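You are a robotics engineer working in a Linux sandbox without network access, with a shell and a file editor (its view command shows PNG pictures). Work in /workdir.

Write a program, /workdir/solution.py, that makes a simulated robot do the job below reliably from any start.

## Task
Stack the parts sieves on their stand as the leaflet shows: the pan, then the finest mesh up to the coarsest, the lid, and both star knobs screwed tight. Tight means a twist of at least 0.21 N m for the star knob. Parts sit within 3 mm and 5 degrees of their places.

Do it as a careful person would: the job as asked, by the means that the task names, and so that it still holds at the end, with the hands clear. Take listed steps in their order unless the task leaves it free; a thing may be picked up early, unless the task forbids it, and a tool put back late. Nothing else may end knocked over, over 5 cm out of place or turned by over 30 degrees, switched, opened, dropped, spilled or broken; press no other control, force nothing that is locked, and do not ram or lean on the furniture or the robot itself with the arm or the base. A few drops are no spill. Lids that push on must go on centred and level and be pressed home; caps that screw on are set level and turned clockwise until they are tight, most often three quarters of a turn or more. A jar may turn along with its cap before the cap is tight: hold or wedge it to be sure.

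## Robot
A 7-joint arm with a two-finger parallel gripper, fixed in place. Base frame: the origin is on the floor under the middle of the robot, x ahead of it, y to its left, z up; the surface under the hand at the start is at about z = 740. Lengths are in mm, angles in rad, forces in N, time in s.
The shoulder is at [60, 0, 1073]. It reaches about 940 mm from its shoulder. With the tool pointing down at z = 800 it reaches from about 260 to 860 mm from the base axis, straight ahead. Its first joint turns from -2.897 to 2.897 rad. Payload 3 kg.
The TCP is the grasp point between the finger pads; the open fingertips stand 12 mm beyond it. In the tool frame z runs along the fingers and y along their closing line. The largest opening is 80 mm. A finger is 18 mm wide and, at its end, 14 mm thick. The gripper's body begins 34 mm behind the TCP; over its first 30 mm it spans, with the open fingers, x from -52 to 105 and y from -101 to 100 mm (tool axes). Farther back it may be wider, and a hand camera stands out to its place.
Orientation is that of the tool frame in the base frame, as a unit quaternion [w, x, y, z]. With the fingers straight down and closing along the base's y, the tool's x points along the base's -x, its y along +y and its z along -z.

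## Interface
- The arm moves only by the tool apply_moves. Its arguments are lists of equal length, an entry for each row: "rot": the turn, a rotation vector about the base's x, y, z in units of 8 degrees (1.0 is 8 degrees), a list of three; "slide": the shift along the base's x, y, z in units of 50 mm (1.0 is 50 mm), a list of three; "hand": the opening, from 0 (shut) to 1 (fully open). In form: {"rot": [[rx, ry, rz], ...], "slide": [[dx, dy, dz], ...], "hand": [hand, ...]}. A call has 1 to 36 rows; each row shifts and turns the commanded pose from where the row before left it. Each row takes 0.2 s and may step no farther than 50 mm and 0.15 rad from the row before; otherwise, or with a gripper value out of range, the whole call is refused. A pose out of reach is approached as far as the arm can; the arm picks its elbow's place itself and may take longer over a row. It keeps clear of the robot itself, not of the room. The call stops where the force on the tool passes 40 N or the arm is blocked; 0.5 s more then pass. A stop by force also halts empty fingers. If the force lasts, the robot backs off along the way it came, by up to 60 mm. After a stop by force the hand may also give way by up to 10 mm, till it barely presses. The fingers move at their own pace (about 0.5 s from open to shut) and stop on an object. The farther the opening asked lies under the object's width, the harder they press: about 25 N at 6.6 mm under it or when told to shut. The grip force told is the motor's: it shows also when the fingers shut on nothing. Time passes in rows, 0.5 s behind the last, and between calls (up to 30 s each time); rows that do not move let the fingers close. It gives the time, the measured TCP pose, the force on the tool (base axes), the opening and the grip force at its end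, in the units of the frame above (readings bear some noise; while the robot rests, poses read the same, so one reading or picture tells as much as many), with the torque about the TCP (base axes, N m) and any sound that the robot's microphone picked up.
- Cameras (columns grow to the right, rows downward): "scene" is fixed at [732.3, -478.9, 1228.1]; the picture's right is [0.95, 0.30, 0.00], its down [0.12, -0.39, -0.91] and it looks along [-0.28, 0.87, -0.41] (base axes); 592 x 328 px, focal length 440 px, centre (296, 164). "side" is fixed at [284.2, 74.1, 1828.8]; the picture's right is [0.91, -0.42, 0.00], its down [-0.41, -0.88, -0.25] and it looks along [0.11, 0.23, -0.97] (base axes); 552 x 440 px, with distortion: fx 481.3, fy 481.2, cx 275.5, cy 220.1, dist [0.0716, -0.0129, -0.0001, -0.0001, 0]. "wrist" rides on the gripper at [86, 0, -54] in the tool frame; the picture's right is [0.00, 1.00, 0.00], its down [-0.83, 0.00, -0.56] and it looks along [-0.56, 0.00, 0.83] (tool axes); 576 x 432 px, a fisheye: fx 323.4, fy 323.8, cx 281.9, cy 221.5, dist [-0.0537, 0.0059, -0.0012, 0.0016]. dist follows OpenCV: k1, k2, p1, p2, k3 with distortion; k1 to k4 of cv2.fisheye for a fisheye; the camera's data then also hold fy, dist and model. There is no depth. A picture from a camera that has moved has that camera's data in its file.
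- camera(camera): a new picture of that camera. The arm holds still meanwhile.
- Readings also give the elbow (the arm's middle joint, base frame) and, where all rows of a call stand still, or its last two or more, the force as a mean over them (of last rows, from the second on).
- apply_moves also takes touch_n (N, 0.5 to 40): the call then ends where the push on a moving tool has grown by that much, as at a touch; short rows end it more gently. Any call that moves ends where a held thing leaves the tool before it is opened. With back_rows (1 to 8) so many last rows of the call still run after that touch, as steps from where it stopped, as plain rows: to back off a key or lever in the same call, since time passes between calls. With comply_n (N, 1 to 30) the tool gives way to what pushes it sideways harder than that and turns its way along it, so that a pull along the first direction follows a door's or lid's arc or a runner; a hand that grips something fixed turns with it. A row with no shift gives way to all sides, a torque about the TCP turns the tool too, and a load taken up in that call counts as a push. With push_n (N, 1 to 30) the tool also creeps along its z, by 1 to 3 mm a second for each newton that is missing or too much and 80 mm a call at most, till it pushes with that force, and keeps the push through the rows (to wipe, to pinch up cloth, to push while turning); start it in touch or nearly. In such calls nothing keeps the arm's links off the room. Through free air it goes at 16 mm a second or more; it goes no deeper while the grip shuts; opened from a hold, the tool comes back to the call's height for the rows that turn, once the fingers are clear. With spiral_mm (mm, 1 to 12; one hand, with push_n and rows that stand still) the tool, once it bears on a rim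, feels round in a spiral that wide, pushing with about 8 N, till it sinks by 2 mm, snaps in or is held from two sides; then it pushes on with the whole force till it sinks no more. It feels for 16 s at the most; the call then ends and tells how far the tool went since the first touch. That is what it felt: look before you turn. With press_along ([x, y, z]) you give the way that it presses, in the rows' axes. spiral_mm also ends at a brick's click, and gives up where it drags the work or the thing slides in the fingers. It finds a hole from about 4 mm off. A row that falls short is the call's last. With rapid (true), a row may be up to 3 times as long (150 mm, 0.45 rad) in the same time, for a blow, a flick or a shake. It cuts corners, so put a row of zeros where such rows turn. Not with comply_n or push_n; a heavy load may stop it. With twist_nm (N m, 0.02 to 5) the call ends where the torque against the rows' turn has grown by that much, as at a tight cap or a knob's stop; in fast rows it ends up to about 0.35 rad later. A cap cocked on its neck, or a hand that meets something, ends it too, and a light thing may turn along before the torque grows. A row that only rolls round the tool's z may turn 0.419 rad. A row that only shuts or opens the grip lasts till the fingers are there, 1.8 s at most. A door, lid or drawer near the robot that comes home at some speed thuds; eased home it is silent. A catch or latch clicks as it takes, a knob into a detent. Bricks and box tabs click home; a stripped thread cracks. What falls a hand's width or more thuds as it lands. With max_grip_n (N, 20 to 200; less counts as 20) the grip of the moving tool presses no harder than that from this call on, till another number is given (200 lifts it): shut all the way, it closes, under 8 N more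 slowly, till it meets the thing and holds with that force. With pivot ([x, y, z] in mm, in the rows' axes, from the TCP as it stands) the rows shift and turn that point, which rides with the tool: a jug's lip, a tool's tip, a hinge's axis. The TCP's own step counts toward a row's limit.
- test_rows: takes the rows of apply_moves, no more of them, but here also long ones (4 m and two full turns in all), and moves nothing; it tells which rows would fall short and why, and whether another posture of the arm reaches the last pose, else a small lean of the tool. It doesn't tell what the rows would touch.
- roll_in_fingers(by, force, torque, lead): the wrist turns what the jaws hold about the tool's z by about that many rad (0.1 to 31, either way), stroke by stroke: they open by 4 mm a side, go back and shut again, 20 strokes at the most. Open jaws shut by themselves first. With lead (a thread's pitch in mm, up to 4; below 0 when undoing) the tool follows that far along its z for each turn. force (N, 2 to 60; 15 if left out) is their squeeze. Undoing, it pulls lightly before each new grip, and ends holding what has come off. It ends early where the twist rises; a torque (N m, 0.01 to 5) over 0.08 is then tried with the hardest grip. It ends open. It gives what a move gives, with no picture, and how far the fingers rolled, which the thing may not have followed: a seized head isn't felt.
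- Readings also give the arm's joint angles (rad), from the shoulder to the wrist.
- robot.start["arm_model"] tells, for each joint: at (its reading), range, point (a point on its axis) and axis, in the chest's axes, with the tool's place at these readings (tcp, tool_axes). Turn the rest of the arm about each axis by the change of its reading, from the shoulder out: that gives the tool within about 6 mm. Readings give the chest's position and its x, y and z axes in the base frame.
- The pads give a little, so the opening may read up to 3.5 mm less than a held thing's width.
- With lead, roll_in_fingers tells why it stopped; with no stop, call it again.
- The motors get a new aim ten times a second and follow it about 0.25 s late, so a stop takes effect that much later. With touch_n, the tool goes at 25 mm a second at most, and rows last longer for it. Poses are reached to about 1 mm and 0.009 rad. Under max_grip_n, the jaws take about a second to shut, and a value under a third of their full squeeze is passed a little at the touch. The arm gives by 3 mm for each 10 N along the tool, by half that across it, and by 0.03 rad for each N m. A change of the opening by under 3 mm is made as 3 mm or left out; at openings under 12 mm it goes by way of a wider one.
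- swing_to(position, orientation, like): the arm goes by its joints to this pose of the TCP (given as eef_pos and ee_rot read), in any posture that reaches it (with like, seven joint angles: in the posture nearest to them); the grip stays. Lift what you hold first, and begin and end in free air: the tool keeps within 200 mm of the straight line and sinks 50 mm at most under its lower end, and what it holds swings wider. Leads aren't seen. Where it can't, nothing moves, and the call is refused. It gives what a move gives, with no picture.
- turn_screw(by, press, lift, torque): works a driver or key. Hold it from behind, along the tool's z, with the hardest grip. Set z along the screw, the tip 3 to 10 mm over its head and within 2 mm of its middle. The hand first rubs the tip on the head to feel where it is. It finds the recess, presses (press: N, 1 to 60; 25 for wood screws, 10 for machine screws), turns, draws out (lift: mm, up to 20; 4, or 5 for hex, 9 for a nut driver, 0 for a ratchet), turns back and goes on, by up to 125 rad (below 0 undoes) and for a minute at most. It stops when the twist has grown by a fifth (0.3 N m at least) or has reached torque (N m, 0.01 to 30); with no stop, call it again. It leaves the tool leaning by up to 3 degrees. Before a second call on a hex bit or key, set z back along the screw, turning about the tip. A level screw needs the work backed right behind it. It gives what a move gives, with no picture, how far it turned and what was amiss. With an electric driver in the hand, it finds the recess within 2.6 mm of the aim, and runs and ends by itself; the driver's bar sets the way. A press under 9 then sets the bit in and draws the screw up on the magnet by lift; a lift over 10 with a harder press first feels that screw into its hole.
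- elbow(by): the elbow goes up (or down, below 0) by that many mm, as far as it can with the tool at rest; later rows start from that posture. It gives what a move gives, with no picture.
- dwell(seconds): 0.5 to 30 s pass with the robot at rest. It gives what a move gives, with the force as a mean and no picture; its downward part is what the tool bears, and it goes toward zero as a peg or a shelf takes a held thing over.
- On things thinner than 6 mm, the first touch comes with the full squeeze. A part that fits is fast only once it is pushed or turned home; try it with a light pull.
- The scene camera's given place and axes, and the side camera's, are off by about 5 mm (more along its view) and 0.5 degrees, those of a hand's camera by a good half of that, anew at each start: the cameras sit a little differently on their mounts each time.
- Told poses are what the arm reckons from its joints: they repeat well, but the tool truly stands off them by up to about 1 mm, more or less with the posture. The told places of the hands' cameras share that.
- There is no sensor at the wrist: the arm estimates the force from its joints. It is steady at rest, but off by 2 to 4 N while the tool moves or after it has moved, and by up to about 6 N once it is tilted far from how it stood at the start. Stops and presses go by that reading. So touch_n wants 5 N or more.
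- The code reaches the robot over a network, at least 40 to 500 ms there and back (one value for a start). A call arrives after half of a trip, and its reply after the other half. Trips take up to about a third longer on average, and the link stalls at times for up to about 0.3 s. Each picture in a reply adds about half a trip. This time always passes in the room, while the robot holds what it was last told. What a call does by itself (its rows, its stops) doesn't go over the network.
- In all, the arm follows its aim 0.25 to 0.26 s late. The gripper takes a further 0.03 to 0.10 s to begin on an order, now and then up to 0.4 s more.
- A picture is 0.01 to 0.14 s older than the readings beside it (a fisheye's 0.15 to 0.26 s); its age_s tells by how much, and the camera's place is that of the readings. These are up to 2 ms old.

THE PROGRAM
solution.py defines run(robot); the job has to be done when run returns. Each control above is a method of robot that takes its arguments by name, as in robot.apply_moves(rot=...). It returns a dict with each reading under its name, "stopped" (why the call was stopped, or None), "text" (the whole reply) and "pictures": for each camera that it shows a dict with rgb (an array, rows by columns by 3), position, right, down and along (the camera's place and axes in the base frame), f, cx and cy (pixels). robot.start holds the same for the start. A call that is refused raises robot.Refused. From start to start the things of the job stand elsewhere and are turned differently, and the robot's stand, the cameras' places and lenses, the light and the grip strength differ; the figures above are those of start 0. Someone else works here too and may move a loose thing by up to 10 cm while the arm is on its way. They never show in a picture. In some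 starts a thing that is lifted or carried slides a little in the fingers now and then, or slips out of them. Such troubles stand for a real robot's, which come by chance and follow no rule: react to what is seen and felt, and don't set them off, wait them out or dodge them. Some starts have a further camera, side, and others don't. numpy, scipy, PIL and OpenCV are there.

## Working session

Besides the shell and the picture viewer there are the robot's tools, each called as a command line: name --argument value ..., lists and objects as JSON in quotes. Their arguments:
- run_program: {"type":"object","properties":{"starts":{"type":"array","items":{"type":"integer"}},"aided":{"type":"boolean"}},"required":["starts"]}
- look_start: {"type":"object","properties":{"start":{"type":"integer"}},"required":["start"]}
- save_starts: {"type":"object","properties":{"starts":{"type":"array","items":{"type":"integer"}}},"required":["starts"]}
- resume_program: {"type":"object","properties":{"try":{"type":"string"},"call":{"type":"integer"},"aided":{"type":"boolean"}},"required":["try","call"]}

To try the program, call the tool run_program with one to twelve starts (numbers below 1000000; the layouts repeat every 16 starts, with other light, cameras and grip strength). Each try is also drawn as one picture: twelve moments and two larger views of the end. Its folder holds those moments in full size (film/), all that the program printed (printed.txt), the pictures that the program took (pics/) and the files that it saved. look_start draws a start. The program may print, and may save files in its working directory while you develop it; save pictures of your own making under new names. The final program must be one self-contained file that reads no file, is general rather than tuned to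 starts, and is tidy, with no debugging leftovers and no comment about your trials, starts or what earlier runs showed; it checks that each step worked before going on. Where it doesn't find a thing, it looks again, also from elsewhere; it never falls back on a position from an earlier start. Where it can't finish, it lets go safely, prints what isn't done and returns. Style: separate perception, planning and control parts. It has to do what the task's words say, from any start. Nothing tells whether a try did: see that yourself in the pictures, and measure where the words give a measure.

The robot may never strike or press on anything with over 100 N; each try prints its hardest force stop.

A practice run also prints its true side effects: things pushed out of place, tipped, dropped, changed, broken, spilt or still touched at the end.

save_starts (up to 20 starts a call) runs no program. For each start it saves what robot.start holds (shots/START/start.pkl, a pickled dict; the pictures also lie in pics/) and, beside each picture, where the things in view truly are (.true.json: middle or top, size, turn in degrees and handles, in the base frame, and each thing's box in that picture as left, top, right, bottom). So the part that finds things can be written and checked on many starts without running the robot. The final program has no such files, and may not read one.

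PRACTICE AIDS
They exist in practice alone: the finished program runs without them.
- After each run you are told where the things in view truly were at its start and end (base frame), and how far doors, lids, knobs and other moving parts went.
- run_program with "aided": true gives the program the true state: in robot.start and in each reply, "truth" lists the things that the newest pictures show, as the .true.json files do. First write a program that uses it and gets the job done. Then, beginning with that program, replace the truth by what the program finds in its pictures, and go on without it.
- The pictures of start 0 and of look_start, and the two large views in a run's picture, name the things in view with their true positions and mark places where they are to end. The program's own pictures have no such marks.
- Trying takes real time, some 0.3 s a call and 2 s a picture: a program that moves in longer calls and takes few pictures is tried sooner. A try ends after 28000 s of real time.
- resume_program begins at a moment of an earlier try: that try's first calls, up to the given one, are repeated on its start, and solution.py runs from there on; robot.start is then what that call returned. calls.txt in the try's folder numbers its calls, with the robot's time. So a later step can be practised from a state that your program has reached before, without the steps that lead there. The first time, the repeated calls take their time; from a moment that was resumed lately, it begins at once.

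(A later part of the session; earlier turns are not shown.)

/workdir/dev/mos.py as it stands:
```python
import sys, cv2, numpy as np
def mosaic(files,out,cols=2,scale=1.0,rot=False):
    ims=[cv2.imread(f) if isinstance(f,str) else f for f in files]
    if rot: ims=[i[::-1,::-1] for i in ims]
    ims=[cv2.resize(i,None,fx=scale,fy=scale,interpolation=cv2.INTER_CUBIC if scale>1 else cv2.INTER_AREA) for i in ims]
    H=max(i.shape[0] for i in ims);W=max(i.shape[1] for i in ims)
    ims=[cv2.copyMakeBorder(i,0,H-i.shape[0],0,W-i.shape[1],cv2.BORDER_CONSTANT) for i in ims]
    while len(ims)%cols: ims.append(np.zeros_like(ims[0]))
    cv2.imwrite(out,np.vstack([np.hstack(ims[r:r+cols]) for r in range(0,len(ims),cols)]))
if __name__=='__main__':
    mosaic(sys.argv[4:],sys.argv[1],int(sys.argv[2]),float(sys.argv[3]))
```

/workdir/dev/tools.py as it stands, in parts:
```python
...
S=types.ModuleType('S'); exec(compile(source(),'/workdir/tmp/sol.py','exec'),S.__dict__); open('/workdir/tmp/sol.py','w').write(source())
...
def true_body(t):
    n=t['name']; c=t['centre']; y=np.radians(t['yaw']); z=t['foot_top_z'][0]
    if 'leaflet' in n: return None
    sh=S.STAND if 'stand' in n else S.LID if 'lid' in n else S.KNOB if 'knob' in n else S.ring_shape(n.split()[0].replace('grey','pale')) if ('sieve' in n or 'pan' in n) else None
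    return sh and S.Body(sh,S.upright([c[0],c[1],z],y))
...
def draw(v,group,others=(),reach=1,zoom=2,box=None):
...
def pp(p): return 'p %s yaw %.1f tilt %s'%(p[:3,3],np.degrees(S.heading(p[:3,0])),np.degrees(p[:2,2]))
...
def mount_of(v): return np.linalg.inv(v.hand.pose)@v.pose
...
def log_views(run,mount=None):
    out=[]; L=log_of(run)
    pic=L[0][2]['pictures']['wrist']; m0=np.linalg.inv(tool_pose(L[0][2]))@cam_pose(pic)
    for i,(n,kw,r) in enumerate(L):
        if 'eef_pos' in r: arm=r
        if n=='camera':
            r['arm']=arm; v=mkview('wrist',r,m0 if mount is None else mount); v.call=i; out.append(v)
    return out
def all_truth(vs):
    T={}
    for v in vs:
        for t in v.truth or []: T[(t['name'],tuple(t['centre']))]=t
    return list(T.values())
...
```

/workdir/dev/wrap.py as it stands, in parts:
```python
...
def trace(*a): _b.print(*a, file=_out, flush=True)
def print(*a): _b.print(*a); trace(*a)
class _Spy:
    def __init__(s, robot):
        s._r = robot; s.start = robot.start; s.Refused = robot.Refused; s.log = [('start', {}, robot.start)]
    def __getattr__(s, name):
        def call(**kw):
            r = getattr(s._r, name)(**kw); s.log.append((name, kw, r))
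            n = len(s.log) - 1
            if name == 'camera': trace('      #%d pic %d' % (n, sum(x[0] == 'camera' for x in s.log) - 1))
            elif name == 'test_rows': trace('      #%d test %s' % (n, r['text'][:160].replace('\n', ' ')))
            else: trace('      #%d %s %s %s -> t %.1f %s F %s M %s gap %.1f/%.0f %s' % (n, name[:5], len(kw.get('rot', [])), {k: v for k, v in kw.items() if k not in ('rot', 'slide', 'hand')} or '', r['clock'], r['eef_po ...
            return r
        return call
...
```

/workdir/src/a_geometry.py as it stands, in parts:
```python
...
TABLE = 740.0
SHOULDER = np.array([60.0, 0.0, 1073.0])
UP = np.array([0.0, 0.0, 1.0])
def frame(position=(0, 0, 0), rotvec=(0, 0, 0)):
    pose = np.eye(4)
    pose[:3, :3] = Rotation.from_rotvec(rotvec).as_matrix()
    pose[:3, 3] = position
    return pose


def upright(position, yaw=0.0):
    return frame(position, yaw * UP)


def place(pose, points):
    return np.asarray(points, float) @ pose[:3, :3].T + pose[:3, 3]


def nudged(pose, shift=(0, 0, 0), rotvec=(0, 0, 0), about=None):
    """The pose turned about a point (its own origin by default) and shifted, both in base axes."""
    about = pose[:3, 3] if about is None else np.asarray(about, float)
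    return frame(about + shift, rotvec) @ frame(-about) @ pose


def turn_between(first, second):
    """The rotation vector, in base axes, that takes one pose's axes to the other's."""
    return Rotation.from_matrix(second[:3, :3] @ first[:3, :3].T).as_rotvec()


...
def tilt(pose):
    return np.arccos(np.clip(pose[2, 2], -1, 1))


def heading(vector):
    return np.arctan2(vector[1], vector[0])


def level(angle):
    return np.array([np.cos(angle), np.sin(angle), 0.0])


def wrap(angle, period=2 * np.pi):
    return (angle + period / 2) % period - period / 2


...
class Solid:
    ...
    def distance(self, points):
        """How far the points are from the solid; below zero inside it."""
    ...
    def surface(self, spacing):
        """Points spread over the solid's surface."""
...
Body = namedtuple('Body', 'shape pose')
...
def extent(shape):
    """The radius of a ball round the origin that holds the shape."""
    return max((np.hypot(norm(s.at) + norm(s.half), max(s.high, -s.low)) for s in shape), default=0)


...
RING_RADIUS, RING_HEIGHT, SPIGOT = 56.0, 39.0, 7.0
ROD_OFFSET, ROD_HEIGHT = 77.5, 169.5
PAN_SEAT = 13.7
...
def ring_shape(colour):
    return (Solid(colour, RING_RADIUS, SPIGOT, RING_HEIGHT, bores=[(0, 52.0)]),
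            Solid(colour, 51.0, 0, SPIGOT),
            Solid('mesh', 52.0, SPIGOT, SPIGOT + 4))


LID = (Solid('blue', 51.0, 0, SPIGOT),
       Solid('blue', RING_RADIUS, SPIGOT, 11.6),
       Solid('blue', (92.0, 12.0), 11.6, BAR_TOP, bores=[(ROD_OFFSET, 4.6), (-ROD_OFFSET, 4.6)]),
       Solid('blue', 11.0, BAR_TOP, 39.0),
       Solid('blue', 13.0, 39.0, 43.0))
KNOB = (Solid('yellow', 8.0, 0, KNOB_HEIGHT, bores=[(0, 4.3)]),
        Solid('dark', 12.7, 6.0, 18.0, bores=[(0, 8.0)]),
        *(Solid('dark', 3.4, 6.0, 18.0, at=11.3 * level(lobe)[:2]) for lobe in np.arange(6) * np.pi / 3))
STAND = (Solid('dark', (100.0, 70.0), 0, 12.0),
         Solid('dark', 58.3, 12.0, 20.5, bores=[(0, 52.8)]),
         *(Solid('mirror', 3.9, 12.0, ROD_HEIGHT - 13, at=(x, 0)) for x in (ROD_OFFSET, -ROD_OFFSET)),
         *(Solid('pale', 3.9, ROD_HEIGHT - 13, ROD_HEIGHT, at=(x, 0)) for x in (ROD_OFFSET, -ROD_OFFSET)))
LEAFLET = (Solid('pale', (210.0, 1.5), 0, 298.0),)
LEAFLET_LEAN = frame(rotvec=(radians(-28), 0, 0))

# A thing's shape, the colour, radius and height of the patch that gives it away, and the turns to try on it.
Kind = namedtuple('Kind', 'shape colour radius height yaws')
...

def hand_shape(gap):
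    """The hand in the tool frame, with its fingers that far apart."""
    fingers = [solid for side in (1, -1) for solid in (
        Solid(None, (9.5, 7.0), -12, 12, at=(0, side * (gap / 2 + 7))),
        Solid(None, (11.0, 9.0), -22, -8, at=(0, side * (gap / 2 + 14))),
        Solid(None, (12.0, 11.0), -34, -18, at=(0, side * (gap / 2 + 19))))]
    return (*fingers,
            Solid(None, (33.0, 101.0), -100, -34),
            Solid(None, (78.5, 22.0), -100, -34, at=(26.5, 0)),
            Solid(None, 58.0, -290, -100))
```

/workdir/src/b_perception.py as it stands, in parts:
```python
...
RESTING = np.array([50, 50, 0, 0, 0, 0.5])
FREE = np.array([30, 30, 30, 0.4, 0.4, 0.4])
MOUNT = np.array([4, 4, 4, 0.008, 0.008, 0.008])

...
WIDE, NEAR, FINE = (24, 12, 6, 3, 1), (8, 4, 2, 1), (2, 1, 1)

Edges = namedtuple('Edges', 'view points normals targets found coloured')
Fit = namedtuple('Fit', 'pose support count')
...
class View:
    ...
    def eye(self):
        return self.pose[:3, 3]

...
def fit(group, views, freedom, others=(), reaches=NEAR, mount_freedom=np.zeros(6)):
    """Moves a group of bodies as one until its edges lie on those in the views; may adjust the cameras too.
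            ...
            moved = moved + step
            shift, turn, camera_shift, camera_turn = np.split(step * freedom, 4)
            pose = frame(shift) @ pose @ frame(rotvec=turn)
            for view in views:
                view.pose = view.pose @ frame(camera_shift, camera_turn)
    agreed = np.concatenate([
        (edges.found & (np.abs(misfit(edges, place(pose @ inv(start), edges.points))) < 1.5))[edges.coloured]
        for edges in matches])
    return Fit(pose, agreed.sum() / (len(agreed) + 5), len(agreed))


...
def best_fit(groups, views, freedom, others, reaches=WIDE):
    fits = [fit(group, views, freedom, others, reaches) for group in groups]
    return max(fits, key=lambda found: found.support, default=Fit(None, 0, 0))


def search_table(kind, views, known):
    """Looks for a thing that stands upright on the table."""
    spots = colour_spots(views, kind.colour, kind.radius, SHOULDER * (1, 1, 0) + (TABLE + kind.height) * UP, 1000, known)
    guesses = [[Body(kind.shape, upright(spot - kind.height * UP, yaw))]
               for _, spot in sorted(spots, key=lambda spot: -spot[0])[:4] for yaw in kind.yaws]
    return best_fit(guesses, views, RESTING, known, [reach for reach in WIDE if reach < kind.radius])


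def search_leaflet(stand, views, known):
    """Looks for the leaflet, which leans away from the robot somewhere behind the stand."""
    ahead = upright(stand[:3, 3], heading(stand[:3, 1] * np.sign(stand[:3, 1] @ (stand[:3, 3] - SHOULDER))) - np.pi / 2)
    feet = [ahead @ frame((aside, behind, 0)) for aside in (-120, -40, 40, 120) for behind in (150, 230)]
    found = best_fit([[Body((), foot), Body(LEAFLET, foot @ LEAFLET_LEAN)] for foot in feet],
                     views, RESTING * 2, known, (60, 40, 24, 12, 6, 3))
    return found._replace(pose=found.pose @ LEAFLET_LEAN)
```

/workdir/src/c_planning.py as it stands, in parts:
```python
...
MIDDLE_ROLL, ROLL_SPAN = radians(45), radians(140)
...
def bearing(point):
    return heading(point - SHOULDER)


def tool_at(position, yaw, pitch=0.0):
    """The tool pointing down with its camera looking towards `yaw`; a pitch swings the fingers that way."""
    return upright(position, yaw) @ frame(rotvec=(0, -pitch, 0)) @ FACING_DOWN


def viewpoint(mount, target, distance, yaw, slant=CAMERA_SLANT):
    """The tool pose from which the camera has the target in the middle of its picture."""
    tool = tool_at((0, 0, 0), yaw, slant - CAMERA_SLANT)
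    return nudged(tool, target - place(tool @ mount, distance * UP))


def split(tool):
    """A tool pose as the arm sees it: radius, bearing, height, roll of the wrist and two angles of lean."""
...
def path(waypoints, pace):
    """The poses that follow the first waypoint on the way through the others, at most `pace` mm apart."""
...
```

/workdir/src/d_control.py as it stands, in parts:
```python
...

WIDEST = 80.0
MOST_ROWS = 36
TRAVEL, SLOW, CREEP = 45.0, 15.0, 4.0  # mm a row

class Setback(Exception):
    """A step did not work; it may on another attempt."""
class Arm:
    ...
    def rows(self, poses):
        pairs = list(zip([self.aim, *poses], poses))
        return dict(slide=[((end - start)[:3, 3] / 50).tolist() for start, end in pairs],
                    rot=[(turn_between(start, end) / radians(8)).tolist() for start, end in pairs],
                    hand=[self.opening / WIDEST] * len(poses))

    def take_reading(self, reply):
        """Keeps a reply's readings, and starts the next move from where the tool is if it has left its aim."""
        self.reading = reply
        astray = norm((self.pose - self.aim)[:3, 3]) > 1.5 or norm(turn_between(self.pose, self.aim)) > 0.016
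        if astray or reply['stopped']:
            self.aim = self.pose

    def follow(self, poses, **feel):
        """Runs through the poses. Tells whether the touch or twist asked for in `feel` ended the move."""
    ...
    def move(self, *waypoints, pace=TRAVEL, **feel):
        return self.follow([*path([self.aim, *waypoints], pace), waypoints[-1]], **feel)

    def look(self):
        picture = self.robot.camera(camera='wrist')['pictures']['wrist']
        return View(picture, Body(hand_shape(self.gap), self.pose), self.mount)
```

View /workdir/tmp/a.png

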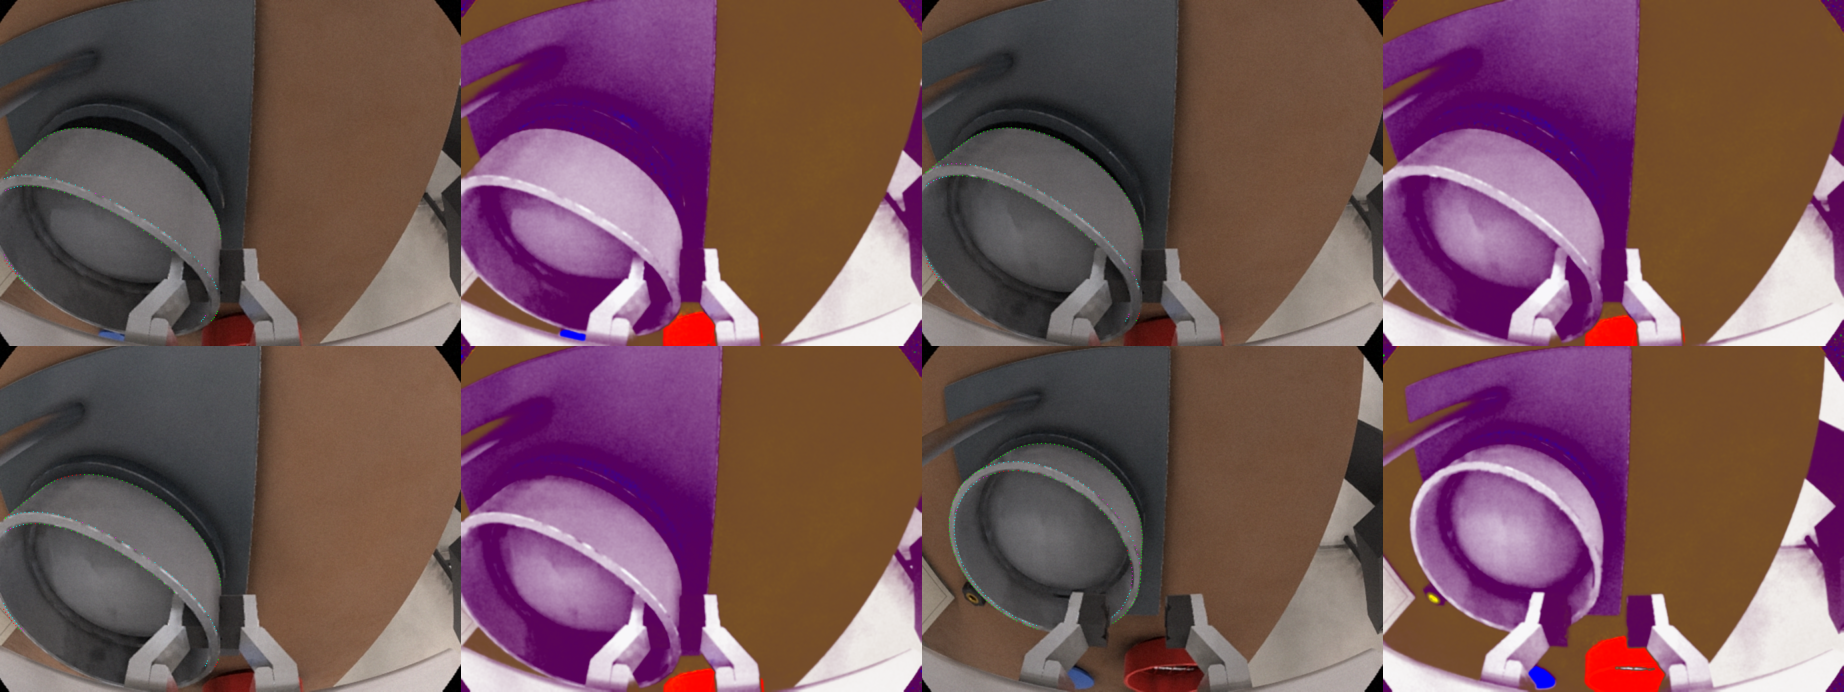

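```bash
cd /workdir; python3 - <<'E'
p='src/b_perception.py'; s=open(p).read()
s=s.replace("agreed.sum() / (len(agreed) + 5)","agreed.sum() / (len(agreed) + 15)")
s=s.replace("""MOUNT = np.array""","""IN_HAND = np.array([8, 8, 8, 0.15, 0.15, 0.15])
MOUNT = np.array""")
s=s.replace("""Edges = namedtuple(""","""# The support that a fit needs to be worth a closer look, and to be acted on.
LIKELY, SURE = 0.4, 0.55

Edges = namedtuple(""")
s=s.replace("""def search_table(kind""","""def track(group, views, freedom, others):
    \"\"\"Fits a group that should be about where it was.\"\"\"
    return max((fit(group, views, freedom, others, reaches) for reaches in (NEAR, WIDE)), key=lambda found: found.support)


def search_table(kind""")
a=s.index("def search_leaflet")
s=s[:a]+'''def search_leaflet(stand, views, known):
    """Looks for the leaflet, which leans away from the robot somewhere behind the stand."""
    feet = [stand @ frame((aside, behind, 0)) for aside in (-120, -40, 40, 120) for behind in (150, 230)]
    found = best_fit([[Body((), foot), Body(LEAFLET, foot @ LEAFLET_LEAN)] for foot in feet],
                     views, RESTING * 2, known, (60, 40, *WIDE))
    return found._replace(pose=found.pose @ LEAFLET_LEAN)


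class World:
    """What is known of the things on the table. The stand's y axis points away from the robot."""

    def __init__(self):
        self.poses = {}
        self.stacked = []
        self.free_spots = []

    def body(self, name):
        return Body(LEAFLET if name == 'leaflet' else KINDS[name].shape, self.poses[name])

    def bodies(self, *without):
        return [self.body(name) for name in self.poses if name not in without]

    def stack(self):
        return [self.body(name) for name in ('stand', *self.stacked)]

    def move_stand(self, pose):
        """Notes the stand's pose. What is stacked on it goes along."""
        if pose[:3, 1] @ (pose[:3, 3] - SHOULDER) < 0:
            pose = pose @ frame(rotvec=np.pi * UP)
        for name in self.stacked:
            self.poses[name] = pose @ inv(self.poses['stand']) @ self.poses[name]
        self.poses['stand'] = pose

    def see_stand(self, views):
        """Updates the stand from views that show it, and tells whether they do."""
        found = track(self.stack(), views, RESTING, self.bodies('stand', *self.stacked))
        if found.support > SURE:
            self.move_stand(found.pose)
        return found.support > SURE

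    def see_part(self, name, views):
        """Updates a loose part from views that show it near its last place, and tells whether they do."""
        kind, known = KINDS[name], self.bodies(name)
        found = track([self.body(name)], views, FREE, known)
        if found.support < SURE:
            found = search_table(kind, views, known)
        elif tilt(found.pose) < 0.2 and abs(found.pose[2, 3] - TABLE) < 10:
            lying = upright((*found.pose[:2, 3], TABLE), heading(found.pose[:3, 0]))
            lying = fit([Body(kind.shape, lying)], views, RESTING, known)
            found = lying if lying.support > found.support - 0.1 else found
        note('see', name, found)
        if found.support > SURE:
            self.poses[name] = found.pose
        return found.support > SURE
'''
open(p,'w').write(s)

p='src/a_geometry.py'; s=open(p).read()
a=s.index("# A thing's shape, the colour"); b=s.index("def hand_shape")
s=s[:a]+'''# A thing's shape; the colour, radius and height of the patch that gives it away; the turns to try on it;
# and its width where the fingers take it.
Kind = namedtuple('Kind', 'shape colour radius height yaws width')
HALF_TURN = radians([0, 30, 60, 90, 120, 150])
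RINGS = {'pan': 'pale', 'fine sieve': 'yellow', 'medium sieve': 'green', 'coarse sieve': 'red'}
KNOBS = ('first knob', 'second knob')
PARTS = (*RINGS, 'lid', *KNOBS)
KINDS = {'stand': Kind(STAND, 'dark', 90, 12, HALF_TURN, None),
         'lid': Kind(LID, 'blue', 60, 15, HALF_TURN, 22.0),
         **{name: Kind(ring_shape(colour), colour, RING_RADIUS, 28, [0], 4.0) for name, colour in RINGS.items()},
         **{name: Kind(KNOB, 'yellow', 8, 17, radians([0, 20, 40]), 28.0) for name in KNOBS}}


'''+s[b:]
open(p,'w').write(s)
E
python3 - <<'E'
p='/workdir/src/c_planning.py'; s=open(p).read()
s+='''

def wrist_of(tool):
    """The middle of the wrist, which lies behind the tool and off its axis towards the shoulder."""
    behind, axis = place(tool, -207 * UP), tool[:3, 2]
    inward = np.cross(axis, np.cross(SHOULDER - behind, axis))
    return behind + 88 * inward / norm(inward)


def within_reach(tool):
    return 300 < norm(wrist_of(tool) - SHOULDER) < 702 and abs(split(tool)[3] - MIDDLE_ROLL) < ROLL_SPAN


def cloud(shape, pose=np.eye(4), spacing=12):
    return place(pose, np.vstack([solid.surface(spacing) for solid in shape]))


def gap_between(points, bodies):
    """How near the points come to the bodies, as far as it matters."""
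    least = 100.0
    for shape, pose in bodies:
        local = place(inv(pose), points)
        local = local[norm(local, axis=1) < extent(shape) + least]
        if len(local):
            least = min(least, *(solid.distance(local).min() for solid in shape))
    return least


class Room:
    """Tells how much room the hand, with its fingers that far apart and what it holds, has among obstacles."""

    def __init__(self, obstacles, opening, load=None):
        self.obstacles = obstacles
        self.hand = cloud(hand_shape(opening))
        self.load = cloud(*load) if load else np.zeros((0, 3))

    def round_hand(self, tool):
        points, wrist = place(tool, self.hand), wrist_of(tool)
        forearm = wrist + np.outer([0, 60, 120], UP / 2 - level(bearing(wrist)))
        return min(gap_between(points, self.obstacles), gap_between(forearm, self.obstacles) - 55,
                   4 * (points[:, 2].min() - TABLE), wrist[2] - TABLE - 60)

    def round_all(self, tool):
        return min(self.round_hand(tool), gap_between(place(tool, self.load), self.obstacles))


def ring_grasps():
    """Tool poses in a ring's frame that take it by its wall, each with its cost."""
    for side, pitch in itertools.product(radians(np.arange(0, 360, 15)), (0, 15, -15, 30, -30)):
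        yield abs(pitch), tool_at(54 * level(side) + 30 * UP, side - np.pi / 2, radians(pitch))


def lid_grasps():
    """Tool poses in the lid's frame that take it by its handle, best with the camera facing the bar."""
    for yaw, pitch in itertools.product(radians(np.arange(0, 360, 15)), (0, 10, -10, 20, -20, 30, -30, 40, -40)):
        yield abs(pitch) + 8 * abs(np.cos(yaw)), tool_at((0, 0, 34 + abs(pitch) / 10), yaw, radians(pitch))


def knob_grasps():
    """Tool poses in a knob's frame that take it across its flats or, at a pinch, across two lobes."""
    for yaw, pitch in itertools.product(np.arange(0, 360, 30), np.arange(-180, 180, 10)):
        yield abs(pitch) + yaw % 60, tool_at((0, 0, 12 + 3 * np.cos(radians(pitch))), radians(yaw), radians(pitch))


def opening_for(name):
    return KINDS[name].width + (18 if name in KNOBS else 26)


def grasps(world, name):
    """Tool poses that can take a part as it lies, the best first."""
    part, room = world.body(name), Room(world.bodies(name), opening_for(name))
    options = []
    for cost, grasp in knob_grasps() if name in KNOBS else lid_grasps() if name == 'lid' else ring_grasps():
        tool = part.pose @ grasp
        if tool[2, 2] < -0.45 and within_reach(tool):
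            strain = 3 * abs(split(tool)[3] - MIDDLE_ROLL) + max(0, norm(wrist_of(tool) - SHOULDER) - 670) / 4
            options += [(cost + strain + 2 * rise, nudged(tool, rise * UP)) for rise in (0, 4, 8)[:1 + 2 * (name in KNOBS)]]
    cramped = [(cost + extra, least, tool) for cost, tool in options for extra, least in ((0, 10), (9, 4))]
    for _, least, tool in sorted(cramped, key=lambda option: option[0]):
        way_in = (tool @ frame(-back * UP) for back in (0, 25, 50, 75))
        if all(room.round_hand(pose) > least for pose in way_in) and gap_between(place(tool, room.hand), [part]) > 0:
            yield tool


def seat_of(world, name):
    """The pose in which a ring or the lid belongs; a ring's lies between the stand's axis and the ring below."""
    stand, layer = world.poses['stand'], PARTS.index(name)
    seat = stand @ frame((PAN_SEAT + layer * (RING_HEIGHT - SPIGOT)) * UP)
    if name in RINGS and layer:
        seat[:2, 3] = (seat[:2, 3] + world.poses[PARTS[layer - 1]][:2, 3]) / 2
    return seat


def rod_tips(world):
    return [world.poses['stand'] @ frame((x, 0, ROD_HEIGHT)) for x in (ROD_OFFSET, -ROD_OFFSET)]


def spun(seat, held, name):
    """Tool poses that put what is held on a seat, in the turns that the part allows, the best first."""
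    turns = (0, 180) if name == 'lid' else np.arange(0, 360, 10)
    tools = [tool for tool in (seat @ frame(rotvec=radians(turn) * UP) @ inv(held) for turn in turns) if within_reach(tool)]
    if name in RINGS:
        return sorted(tools, key=lambda tool: place(inv(seat), tool[:3, 3])[1])
    return sorted(tools, key=lambda tool: -split(tool)[3] if name in KNOBS else abs(split(tool)[3] - MIDDLE_ROLL))


def routes(start, goal, room, stops=()):
    """Clear ways from one tool pose to another, the shortest and lowest first, with up to two of the stops."""
    def at_height(tool, height):
        return nudged(tool, (height - tool[2, 3]) * UP)

    def effort(route):
        points = np.array([tool[:3, 3] for tool in route])
        return norm(np.diff(points, axis=0), axis=1) @ (1 + (points[1:, 2] - TABLE) / 100)

    def clear(first, second):
        key = first.tobytes() + second.tobytes()
        if key not in checked:
            checked[key] = all(within_reach(tool) and room.round_all(tool) > least for tool in path([first, second], 25))
        return checked[key]

    least = min(12, room.round_all(start) - 1, room.round_all(goal) - 1)
    low, options, checked = start[2, 3], [], {}
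    chains = [chain for count in (0, 1, 2) for chain in itertools.permutations(stops, count)]
    for chain, high in itertools.product(chains, max(low, goal[2, 3]) + np.array([0, 40, 80, 130, 200])):
        options.append([start, *(at_height(tool, high) for tool in (start, *chain, goal)), goal])
        if chain:
            options.append([start, at_height(chain[0], low), *(at_height(tool, high) for tool in (*chain, goal)), goal])
    if not stops:
        options.append([start, goal])
    return (route[1:] for route in sorted(options, key=effort) if all(map(clear, route, route[1:])))


def stops_round_stand(world, goal, held):
    """Copies of a tool pose that have what is held beside the stand or before it, clear of the rods."""
    middle = (goal @ held)[:3, 3]
    spots = place(world.poses['stand'], [(x, y, 0) for x in (-210, 210) for y in (-80, 40)] + [(0, -80, 0)])
    return [nudged(goal, (spot - middle) * (1, 1, 0)) for spot in spots]
'''
open(p,'w').write(s)
p='/workdir/src/d_control.py'; s=open(p).read()
s=s.replace('''    def look(self):''','''    def can_move(self, *waypoints):
        poses = path([self.aim, *waypoints], TRAVEL)
        poses = poses[::-1][::len(poses) // MOST_ROWS + 1][::-1]
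        return not poses or 'would fall short' not in self.robot.test_rows(**self.rows(poses))

    def shift(self, offset, **options):
        return self.move(nudged(self.aim, offset), **options)

    def adjust(self, goal):
        """A short move that brings the tool's measured pose to the goal."""
        self.move(goal @ inv(self.pose) @ self.aim, pace=SLOW)

    def set_fingers(self, opening):
        self.opening = opening
        self.follow([self.aim])

    def roll(self, turns, twist):
        """Screws what is between the fingers down by strokes. Tells whether it took the twist before it ran out of turns."""
        reply = self.robot.roll_in_fingers(by=2 * np.pi * turns, force=20, torque=twist, lead=THREAD_PITCH)
        self.take_reading(reply)
        self.aim, self.opening = self.pose, min(self.gap, WIDEST)
        return 'torque asked' in (reply['stopped'] or '')

    def look(self):''')
s=s.replace("WIDEST = 80.0\n","WIDEST = 80.0\nTHREAD_PITCH = 1.25\n")
open(p,'w').write(s)
E
cat > src/e_job.py <<'E'


# ======================================================================================================
# The job
# ======================================================================================================

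ATTEMPTS = 10
HOVER = 70.0
TIGHT = 0.35  # N m


class Job:
    def __init__(self, robot):
        self.arm, self.world = Arm(robot), World()
        self.held = None  # the pose in the tool frame of the part in the fingers
        self.tight = []

    # ---- moving

    def room(self, name=None):
        if self.held is None:
            return Room(self.world.bodies(), self.arm.opening)
        return Room(self.world.bodies(name), self.arm.gap, Body(KINDS[name].shape, self.held))

    def travel(self, goals, name=None, back=0.0):
        """Goes to the first of the goals that has a clear way, or to `back` mm before it. Gives that goal, if any."""
        room = self.room(name)
        for goal in itertools.islice(goals, 12):
            near = goal @ frame(-back * UP)
            stops = () if self.held is None else stops_round_stand(self.world, near, self.held)
            route = next(routes(self.arm.aim, near, room, stops), None) if room.round_all(near) > 3 else None
            if route and self.arm.can_move(*route, goal):
                self.arm.move(*route)
                return goal
        return None

    def back_off(self):
        """Lets go and draws the hand out along the fingers."""
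        self.held = None
        self.arm.set_fingers(min(max(self.arm.opening, self.arm.gap + 16), WIDEST))
        self.arm.move(self.arm.aim @ frame(-HOVER * UP), pace=SLOW)

    # ---- looking

    def overview(self, angle, radius=620):
        target = SHOULDER * (1, 1, 0) + radius * level(angle) + TABLE * UP
        self.travel([viewpoint(self.arm.mount, target, 480, angle, radians(15))])
        return self.arm.look()

    def calibrate(self, stand, views):
        """Fits the stand and the camera's seat on the hand together. Tells whether they agree."""
        found = fit([Body(STAND, stand)], views, RESTING, (), WIDE + FINE, MOUNT)
        note('calibrate', found)
        if found.support > SURE:
            self.arm.mount = inv(views[0].hand.pose) @ views[0].pose
            self.world.move_stand(found.pose)
        return found.support > SURE

    def survey(self):
        """Finds the stand, calibrates the camera on it and notes where the other things are."""
        arm, world = self.arm, self.world
        for angle in bearing(arm.pose[:3, 3]) + radians([0, -35, 35, -70, 70]):
            found = search_table(KINDS['stand'], [self.overview(angle)], [])
            if found.support > LIKELY:
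                middle = bearing(found.pose[:3, 3])
                views = [self.overview(middle + turn) for turn in radians([-28, 28, 0])]
                if self.calibrate(found.pose, views):
                    break
        else:
            raise Setback('the stand was not found')
        leaflet = search_leaflet(world.poses['stand'], views, world.bodies())
        if leaflet.support > LIKELY:
            world.poses['leaflet'] = leaflet.pose
        close = []
        for turn in radians([-80, 0, 90, 170]):
            self.travel([tool_at(world.poses['stand'][:3, 3] + 260 * UP - 40 * level(middle), middle + turn)])
            close.append(arm.look())
        for view in views + close:
            view.pose = view.hand.pose @ arm.mount
        self.calibrate(world.poses['stand'], views + close)
        for name in PARTS:
            found = search_table(KINDS[name], views, world.bodies())
            note('survey', name, found)
            if found.support > LIKELY:
                world.poses[name] = found.pose
                world.free_spots.append(found.pose[:3, 3])

    def search(self, name):
        """Looks for a part round its last place, then all over the table."""
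        world = self.world
        last = world.poses.pop(name, world.poses['stand'])[:3, 3]
        views = []
        for turn in radians([-12, 12, -40, 40, -70, 70]):
            views.append(self.overview(bearing(last) + turn))
            found = search_table(KINDS[name], views, world.bodies())
            note('search', name, found)
            if len(views) > 1 and found.support > LIKELY:
                world.poses[name] = found.pose
                return
        raise Setback('it was not found')

    def see_held(self, name, view):
        """Measures how the part sits in the fingers."""
        part = Body(KINDS[name].shape, view.hand.pose @ self.held)
        found = track([part], [view], IN_HAND, self.world.bodies(name))
        note('held', name, found._replace(pose=inv(part.pose) @ found.pose))
        self.world.poses[name] = found.pose
        if found.support < LIKELY or abs(self.arm.gap - KINDS[name].width) > 3:
            raise Setback('it is not in the fingers as it should be')
        self.held = inv(view.hand.pose) @ found.pose

    # ---- handling

    def pick(self, name):
        arm, world = self.arm, self.world
        arm.opening = opening_for(name)
        for _ in range(3):
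            before = world.poses[name]
            grasp = self.travel(grasps(world, name), back=HOVER)
            if grasp is None:
                raise Setback('no grasp has room')
            if not world.see_part(name, [arm.look()]):
                raise Setback('it is not where it was')
            grasp = world.poses[name] @ inv(before) @ grasp
            if norm((grasp @ frame(-HOVER * UP) - arm.pose)[:3, 3]) < 6 and self.room().round_hand(grasp) > -100:
                break
        arm.move(grasp @ frame(-HOVER * UP), grasp @ frame(-35 * UP), pace=SLOW)
        if arm.move(grasp, pace=CREEP, touch_n=8):
            raise Setback('the fingers met something')
        arm.set_fingers(0)
        if abs(arm.gap - KINDS[name].width) > 3:
            raise Setback('the fingers missed it')
        self.held = inv(grasp) @ world.poses[name]
        tops = [cloud(*world.body(other))[:, 2].max() for other in PARTS
                if other in world.poses and other not in (name, *world.stacked)]
        arm.shift(max(20, max(tops, default=0) + 13 - world.poses[name][2, 3]) * UP, pace=SLOW)
        self.see_held(name, arm.look())

    def seat_for(self, name):
        if name not in KNOBS:
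            return seat_of(self.world, name)
        taken = [self.world.poses[knob] for knob in KNOBS if knob in self.world.stacked]
        tips = [tip for tip in rod_tips(self.world) if all(norm((tip - knob)[:2, 3]) > 20 for knob in taken)]
        return min(tips, key=lambda tip: norm((tip - self.world.poses[name])[:2, 3]))

    def line_up(self, name):
        """Looks at the held part and the stand, and gives the tool pose that seats the part."""
        view = self.arm.look()
        self.see_held(name, view)
        if not self.world.see_stand([view]):
            raise Setback('the stand is not where it was')
        return min(spun(self.seat_for(name), self.held, name), key=lambda tool: norm(turn_between(tool, self.arm.pose)))

    def carry(self, name):
        """Brings the held part over its place. Tells whether there was a way."""
        lift = 45 if name == 'lid' else 20
        room = self.room(name)
        goals = (nudged(tool, lift * UP) for tool in spun(self.seat_for(name), self.held, name) if room.round_hand(tool) > 1)
        return self.travel(goals, name) is not None

    def seat(self, name):
        """Lowers the held ring or lid into its place."""
        arm = self.arm
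        for attempt in range(4):
            tool = self.line_up(name)
            arm.adjust(nudged(tool, (arm.pose[2, 3] - tool[2, 3]) * UP))
            arm.shift((tool[2, 3] - 4 - arm.pose[2, 3]) * UP, pace=CREEP, touch_n=7)
            note('depth', arm.pose[:3, 3] - tool[:3, 3])
            self.see_held(name, arm.look())
            if self.in_place(name):
                return
            arm.shift((tool[2, 3] + (45 if name == 'lid' else 20) - arm.pose[2, 3]) * UP, pace=SLOW)
        raise Setback('it does not go in')

    def start_thread(self, name):
        """Sets the held knob on its rod and turns it until a pull shows that the thread has caught."""
        arm = self.arm
        for attempt in range(4):
            tool = self.line_up(name)
            arm.adjust(nudged(tool, (arm.pose[2, 3] - tool[2, 3]) * UP))
            above = arm.aim
            if arm.shift((tool[2, 3] - 6 - arm.pose[2, 3]) * UP, pace=CREEP, touch_n=5):
                note('depth', arm.pose[:3, 3] - tool[:3, 3])
                axis = (arm.aim @ self.held)[:3, 3]
                arm.follow([nudged(arm.aim, rotvec=-turn * UP, about=axis) for turn in np.arange(1, 30) * 0.14],
                           push_n=5, twist_nm=0.2)
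                arm.aim = arm.pose
                if arm.shift(6 * UP, pace=1.5, touch_n=6):
                    return
            arm.move(nudged(arm.aim, (above[2, 3] - arm.aim[2, 3]) * UP), above)
        raise Setback('its thread does not catch')

    def in_place(self, name):
        pose = self.world.poses[name]
        offset = (pose - self.seat_for(name))[:3, 3]
        note('offset', name, offset, np.degrees(tilt(pose)))
        if name in KNOBS:
            return norm(offset[:2]) < 3 and -12 < offset[2] < 2 and tilt(pose) < 0.2
        return norm(offset[:2]) < 2.8 and abs(offset[2]) < 3 and tilt(pose) < radians(2)

    def screw(self, name, turns):
        """Turns a knob on its rod. Tells whether it became tight."""
        arm, world = self.arm, self.world
        arm.opening = opening_for(name)
        tip = min(rod_tips(world), key=lambda tip: norm((tip - world.poses[name])[:3, 3]))[:3, 3]
        grip = tool_at((*tip[:2], world.poses[name][2, 3] + 15), bearing(tip) + np.pi / 2)
        if norm((grip - arm.pose)[:2, 3]) > 10 and self.travel([grip], back=40) is None:
            raise Setback('there is no way to it')
        arm.move(grip @ frame(-40 * UP), grip, pace=SLOW)
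        before = arm.pose[2, 3]
        tight = arm.roll(turns, TIGHT)
        world.poses[name] = nudged(world.poses[name], (arm.pose[2, 3] - before) * UP)
        arm.shift(40 * UP, pace=SLOW)
        return tight

    def install(self, name):
        arm, world = self.arm, self.world
        lost = name not in world.poses
        for _ in range(ATTEMPTS):
            try:
                if lost:
                    self.search(name)
                self.pick(name)
                if not self.carry(name):
                    raise Setback('there is no way to its place')
                self.start_thread(name) if name in KNOBS else self.seat(name)
                world.poses[name] = arm.pose @ self.held
                self.back_off()
                view = arm.look()
                world.see_stand([view])
                if world.see_part(name, [view]) and self.in_place(name):
                    world.stacked.append(name)
                    return
                raise Setback('it does not sit in its place')
            except Setback as setback:
                print(f'{name}: {setback}')
                self.back_off()
                lost = True
        raise Setback(f'the {name} could not be put in its place')

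    def work(self):
        self.survey()
        for name in PARTS:
            self.install(name)
            if name == KNOBS[0]:
                self.screw(name, 3.3)
        for name in (*KNOBS[::-1], *KNOBS[::-1]):
            for _ in range(3):
                if self.screw(name, 4.5):
                    break
        self.overview(bearing(self.world.poses['stand'][:3, 3]))


def run(robot):
    job = Job(robot)
    try:
        job.work()
    except Setback as setback:
        print(f'Not done: {setback}.')
E
python3 - <<'E'
p='/workdir/dev/wrap.py'; s=open(p).read()
s=s.replace("class _Spy:","""np.set_printoptions(suppress=True, precision=2, linewidth=200)
def note(*a):
    trace('   ', *[('%.2f/%d' % x[1:] + (' p %s yaw %.1f tilt %s' % (x.pose[:3, 3], np.degrees(heading(x.pose[:3, 0])), np.degrees(x.pose[:2, 2])) if x.pose is not None else '')) if isinstance(x, Fit) else x for x in a])
class _Spy:""")
s=s.replace("trace('      #%d pic %d' % (n, sum(x[0] == 'camera' for x in s.log) - 1))","trace('      #%d pic %d' % (n, sum(x[0] == 'camera' for x in s.log) - 1), *[(t['name'][:9], t['centre'][:2], t['foot_top_z'][0], t['yaw'], t['tilt']) for t in r.get('truth', []) if norm(np.subtract(t['centre'], r['pictures']['wrist']['position'])) < 190])")
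open(p,'w').write(s)
p='/workdir/dev/tools.py'; s=open(p).read()
s+="\nS.note=lambda *a:None\n"
open(p,'w').write(s)
E
echo 'cd /workdir; cat src/[a-z]_*.py $1 dev/wrap.py > solution.py' > dev/mk; chmod +x dev/mk; dev/mk; python3 -m pyflakes solution.py 2>&1 | head
```

```text
python3.13: No module named pyflakes
```

run_program --starts '[1]' --aided true

```text
start 1: the program ran to its end; ended at 383 s after 240 calls; force stops 0; side effects: none; picture: runs/019_start1/film.png
truly, at the start (base frame, mm): grey catch pan middle [699.0, 252.0, 759.0], turned 146.0 degrees; yellow fine sieve middle [81.0, 692.0, 759.0], turned -40.0 degrees; green medium sieve middle [584.0, 139.0, 759.0], turned -167.0 degrees; red coarse sieve middle [236.0, 489.0, 759.0], turned 28.0 degrees; blue sieve lid middle [331.0, 660.0, 761.0], turned -43.0 degrees; star knob middle [616.0, 373.0, 749.0], turned -15.0 degrees; star knob middle [547.0, 443.0, 749.0], turned 165.0 degrees; sieve stand middle [435.0, 407.0, 825.0], turned -45.0 degrees
truly, at the end (base frame, mm): grey catch pan middle [435.0, 407.0, 773.0], turned -108.0 degrees; yellow fine sieve middle [81.0, 692.0, 759.0], turned -40.0 degrees; green medium sieve middle [584.0, 139.0, 759.0], turned -167.0 degrees; red coarse sieve middle [236.0, 489.0, 759.0], turned 28.0 degrees; blue sieve lid middle [331.0, 660.0, 761.0], turned -43.0 degrees; star knob middle [616.0, 373.0, 749.0], turned -15.0 degrees; star knob middle [547.0, 443.0, 749.0], turned 165.0 degrees
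pan: the stand is not where it was
pan: it was not found
pan: the stand is not where it was
pan: the stand is not where it was
pan: the stand is not where it was
pan: it was not found
pan: it was not found
pan: it was not found
pan: it was not found
pan: it was not found
Not done: the pan could not be put in its place.
```

```bash
cd /workdir; head -70 runs/019_start1/trace.txt | cut -c1-230; grep -n "does not sit\|offset\|depth" runs/019_start1/trace.txt | head
```

```text
      #1 test every row is in reach
      #2 apply 10  -> t 3.0 [475.1, 373.7, 1123.9] F [-0.7, -1.5, 0.1] M [0.14, 0.01, -0.21] gap 80.1/0  
      #3 pic 0
      #4 test every row is in reach
      #5 apply 7  -> t 6.4 [588.6, 179.9, 1124.0] F [-1.8, -1.4, 0.2] M [0.13, -0.15, -0.03] gap 80.1/0  
      #6 pic 1
      #7 test every row is in reach
      #8 apply 14  -> t 10.6 [205.7, 538.4, 1123.8] F [-0.3, 0.9, 1.9] M [0.0, 0.01, -0.02] gap 80.1/0  
      #9 pic 2
      #10 test every row is in reach
      #11 apply 8  -> t 13.4 [442.1, 406.8, 1124.2] F [-0.7, -0.7, 0.0] M [-0.03, -0.01, 0.02] gap 80.1/0  
      #12 pic 3
    calibrate 0.89/334 p [439.4  409.47 740.  ] yaw 134.9 tilt [0. 0.]
      #13 test every row is in reach
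      #14 apply 15  -> t 18.6 [411.8, 380.9, 1000.9] F [-1.4, -0.5, 2.2] M [0.15, -0.11, -0.12] gap 80.1/0  
      #15 pic 4
      #16 test every row is in reach
      #17 apply 12  -> t 22.2 [411.9, 381.1, 1000.6] F [-1.3, 0.0, 0.6] M [0.01, -0.05, 0.01] gap 80.1/0  
      #18 pic 5
      #19 test every row is in reach
      #20 apply 14  -> t 26.2 [411.9, 380.9, 1000.7] F [-0.6, -0.3, -0.6] M [0.08, -0.04, 0.03] gap 80.1/0  
      #21 pic 6
      #22 test every row is in reach
      #23 apply 12  -> t 29.8 [411.9, 380.8, 1000.7] F [0.0, -0.6, -0.2] M [0.13, 0.13, 0.0] gap 80.1/0  
      #24 pic 7
    calibrate 0.92/892 p [435.2  406.57 740.  ] yaw -45.0 tilt [0. 0.]
    survey pan 0.76/148 p [699.76 252.28 740.  ] yaw 0.0 tilt [0. 0.]
    survey fine sieve 0.85/140 p [ 80.2  693.02 740.  ] yaw 0.0 tilt [0. 0.]
    survey medium sieve 0.80/183 p [584.64 139.16 740.  ] yaw 0.0 tilt [0. 0.]
    survey coarse sieve 0.83/179 p [236.1  489.01 740.  ] yaw 0.0 tilt [0. 0.]
    survey lid 0.68/187 p [330.58 661.08 740.  ] yaw 137.0 tilt [0. 0.]
    survey first knob 0.71/192 p [547.1  443.99 740.  ] yaw 42.7 tilt [0. 0.]
    survey second knob 0.65/187 p [616.47 373.05 740.  ] yaw 43.7 tilt [0. 0.]
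      #25 test every row is in reach
      #26 apply 21  -> t 39.7 [646.7, 266.6, 840.8] F [-1.6, -1.2, -1.6] M [-0.04, -0.11, -0.1] gap 29.7/0  
      #27 pic 8 ('grey catc', [699.0, 252.0], 740.0, 146.0, 0) ('green med', [584.0, 139.0], 740.0, -167.0, 0)
    see pan 0.90/163 p [698.91 251.82 741.86] yaw 0.0 tilt [-0.08 -0.23]
      #28 apply 5  -> t 41.9 [646.7, 265.9, 807.6] F [-0.5, -2.1, 0.4] M [0.27, -0.04, -0.06] gap 29.7/0  
      #29 apply 10 {'touch_n': 8} -> t 44.6 [645.9, 265.8, 772.7] F [-0.8, 0.3, 2.0] M [-0.01, 0.04, -0.02] gap 29.7/0  
      #30 apply 1  -> t 45.6 [646.0, 265.9, 773.0] F [-0.6, 0.2, 2.7] M [0.0, -0.01, -0.01] gap 4.2/45  
      #31 apply 5  -> t 47.3 [646.5, 266.3, 826.4] F [-0.6, -0.3, 0.1] M [-0.03, 0.01, 0.05] gap 4.2/45  
      #32 pic 9 ('grey catc', [698.0, 252.0], 793.0, 145.0, 1) ('green med', [584.0, 139.0], 740.0, -167.0, 0)
    held pan 0.88/114 p [-0.42 -0.13 -0.74] yaw 0.0 tilt [ 0.14 -0.3 ]
      #33 test every row is in reach
      #34 apply 23  -> t 54.0 [399.7, 365.9, 804.6] F [-0.9, 1.0, -0.1] M [-0.11, 0.03, -0.08] gap 4.2/45  
      #35 pic 10 ('grey catc', [434.0, 407.0], 770.0, -150.0, 1) ('star knob', [547.0, 443.0], 740.0, 165.0, 0) ('sieve sta', [435.0, 407.0], 740.0, -45.0, 0)
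    held pan 0.90/129 p [-0.28 -0.01 -0.1 ] yaw 0.0 tilt [ 0.3 -0.1]
pan: the stand is not where it was
      #36 apply 1  -> t 55.8 [399.7, 365.9, 804.6] F [-0.7, 0.5, 0.7] M [-0.05, 0.02, -0.01] gap 20.2/0  
      #37 apply 6  -> t 57.6 [399.5, 365.8, 874.3] F [0.0, 1.2, -1.8] M [-0.03, 0.09, -0.11] gap 20.2/0  
      #38 test every row is in reach
      #39 apply 18  -> t 62.1 [520.5, 322.0, 1123.1] F [-1.0, -1.6, 0.2] M [0.1, -0.11, -0.12] gap 20.2/0  
      #40 pic 11
    search pan 0.15/50 p [391.54  80.98 740.  ] yaw 0.0 tilt [0. 0.]
      #41 test every row is in reach
      #42 apply 7  -> t 65.0 [349.4, 482.1, 1123.0] F [-0.2, 1.0, 1.6] M [-0.05, 0.05, -0.07] gap 20.2/0  
      #43 pic 12
    search pan 0.23/45 p [-109.89  855.35  740.  ] yaw 0.0 tilt [0. 0.]
      #44 test every row is in reach
      #45 apply 13  -> t 69.4 [617.4, 67.7, 1123.2] F [-2.5, 0.2, 0.3] M [-0.07, -0.28, -0.03] gap 20.2/0  
      #46 pic 13
    search pan 0.38/139 p [436.33 408.39 740.  ] yaw 0.0 tilt [0. 0.]
      #47 test every row is in reach
      #48 apply 19  -> t 74.9 [89.0, 561.9, 1122.6] F [-1.0, -1.0, -0.2] M [-0.01, -0.04, -0.1] gap 20.2/0  
      #49 pic 14
    search pan 0.39/172 p [436.83 407.43 740.  ] yaw 0.0 tilt [0. 0.]
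      #50 test every row is in reach
      #51 apply 25  -> t 81.7 [576.8, -219.7, 1123.0] F [-2.8, -1.3, 0.9] M [0.14, -0.32, -0.1] gap 20.2/0  
      #52 pic 15
    search pan 0.08/45 p [-470.33  270.24  740.  ] yaw 0.0 tilt [0. 0.]
110:    depth [-0.16  0.68  3.08]
113:    offset pan [-0.14  0.98  3.46] 0.4037754577311271
```

```bash
cd /workdir; cat >> dev/tools.py <<'E'
def calibrated(run):
    vs=log_views(run); T=all_truth(vs[:8]); st=[true_body(t) for t in T if 'stand' in t['name']][:1]
    k=[i for i,v in enumerate(vs) if abs(v.hand.pose[2,3]-1000)<3][3]
    f=S.fit(st,vs[k-6:k+1],S.RESTING,(),S.WIDE+S.FINE,S.MOUNT); m=mount_of(vs[k])
    for v in vs: v.pose=v.hand.pose@m
    return vs,f.pose
E
cat > tmp/t5.py <<'E'
import sys,time; sys.path.insert(0,'/workdir/dev')
from tools import *
vs,st=calibrated('019_start1'); ims=[]
for i in (8,10):
    v=vs[i]; B=[true_body(t) for t in v.truth if 'stand' not in t['name']]; B=[b for b in B if b]
    if i==8:
        f=S.fit(B[:1],[v],S.FREE,B[1:]); print(pp(f.pose),f[1:]); ims.append(draw(v,[S.Body(B[0].shape,S.nudged(f.pose,[0,0,740-f.pose[2,3]]))],B[1:],zoom=2))
    else:
        f=S.fit([S.Body(S.STAND,st)],[v],S.RESTING,B); print(pp(f.pose),f[1:]); ims.append(draw(v,[S.Body(S.STAND,st)],B))
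mosaic(ims,'tmp/a.png',2,0.85)
E
python3 tmp/t5.py
```

```text
p [698.92 251.81 741.76] yaw 146.0 tilt [-0.1  -0.26] (np.float64(0.898936170212766), 173)
p [435.34 407.07 740.  ] yaw -45.3 tilt [0. 0.] (np.float64(0.5217391304347826), 123)
```

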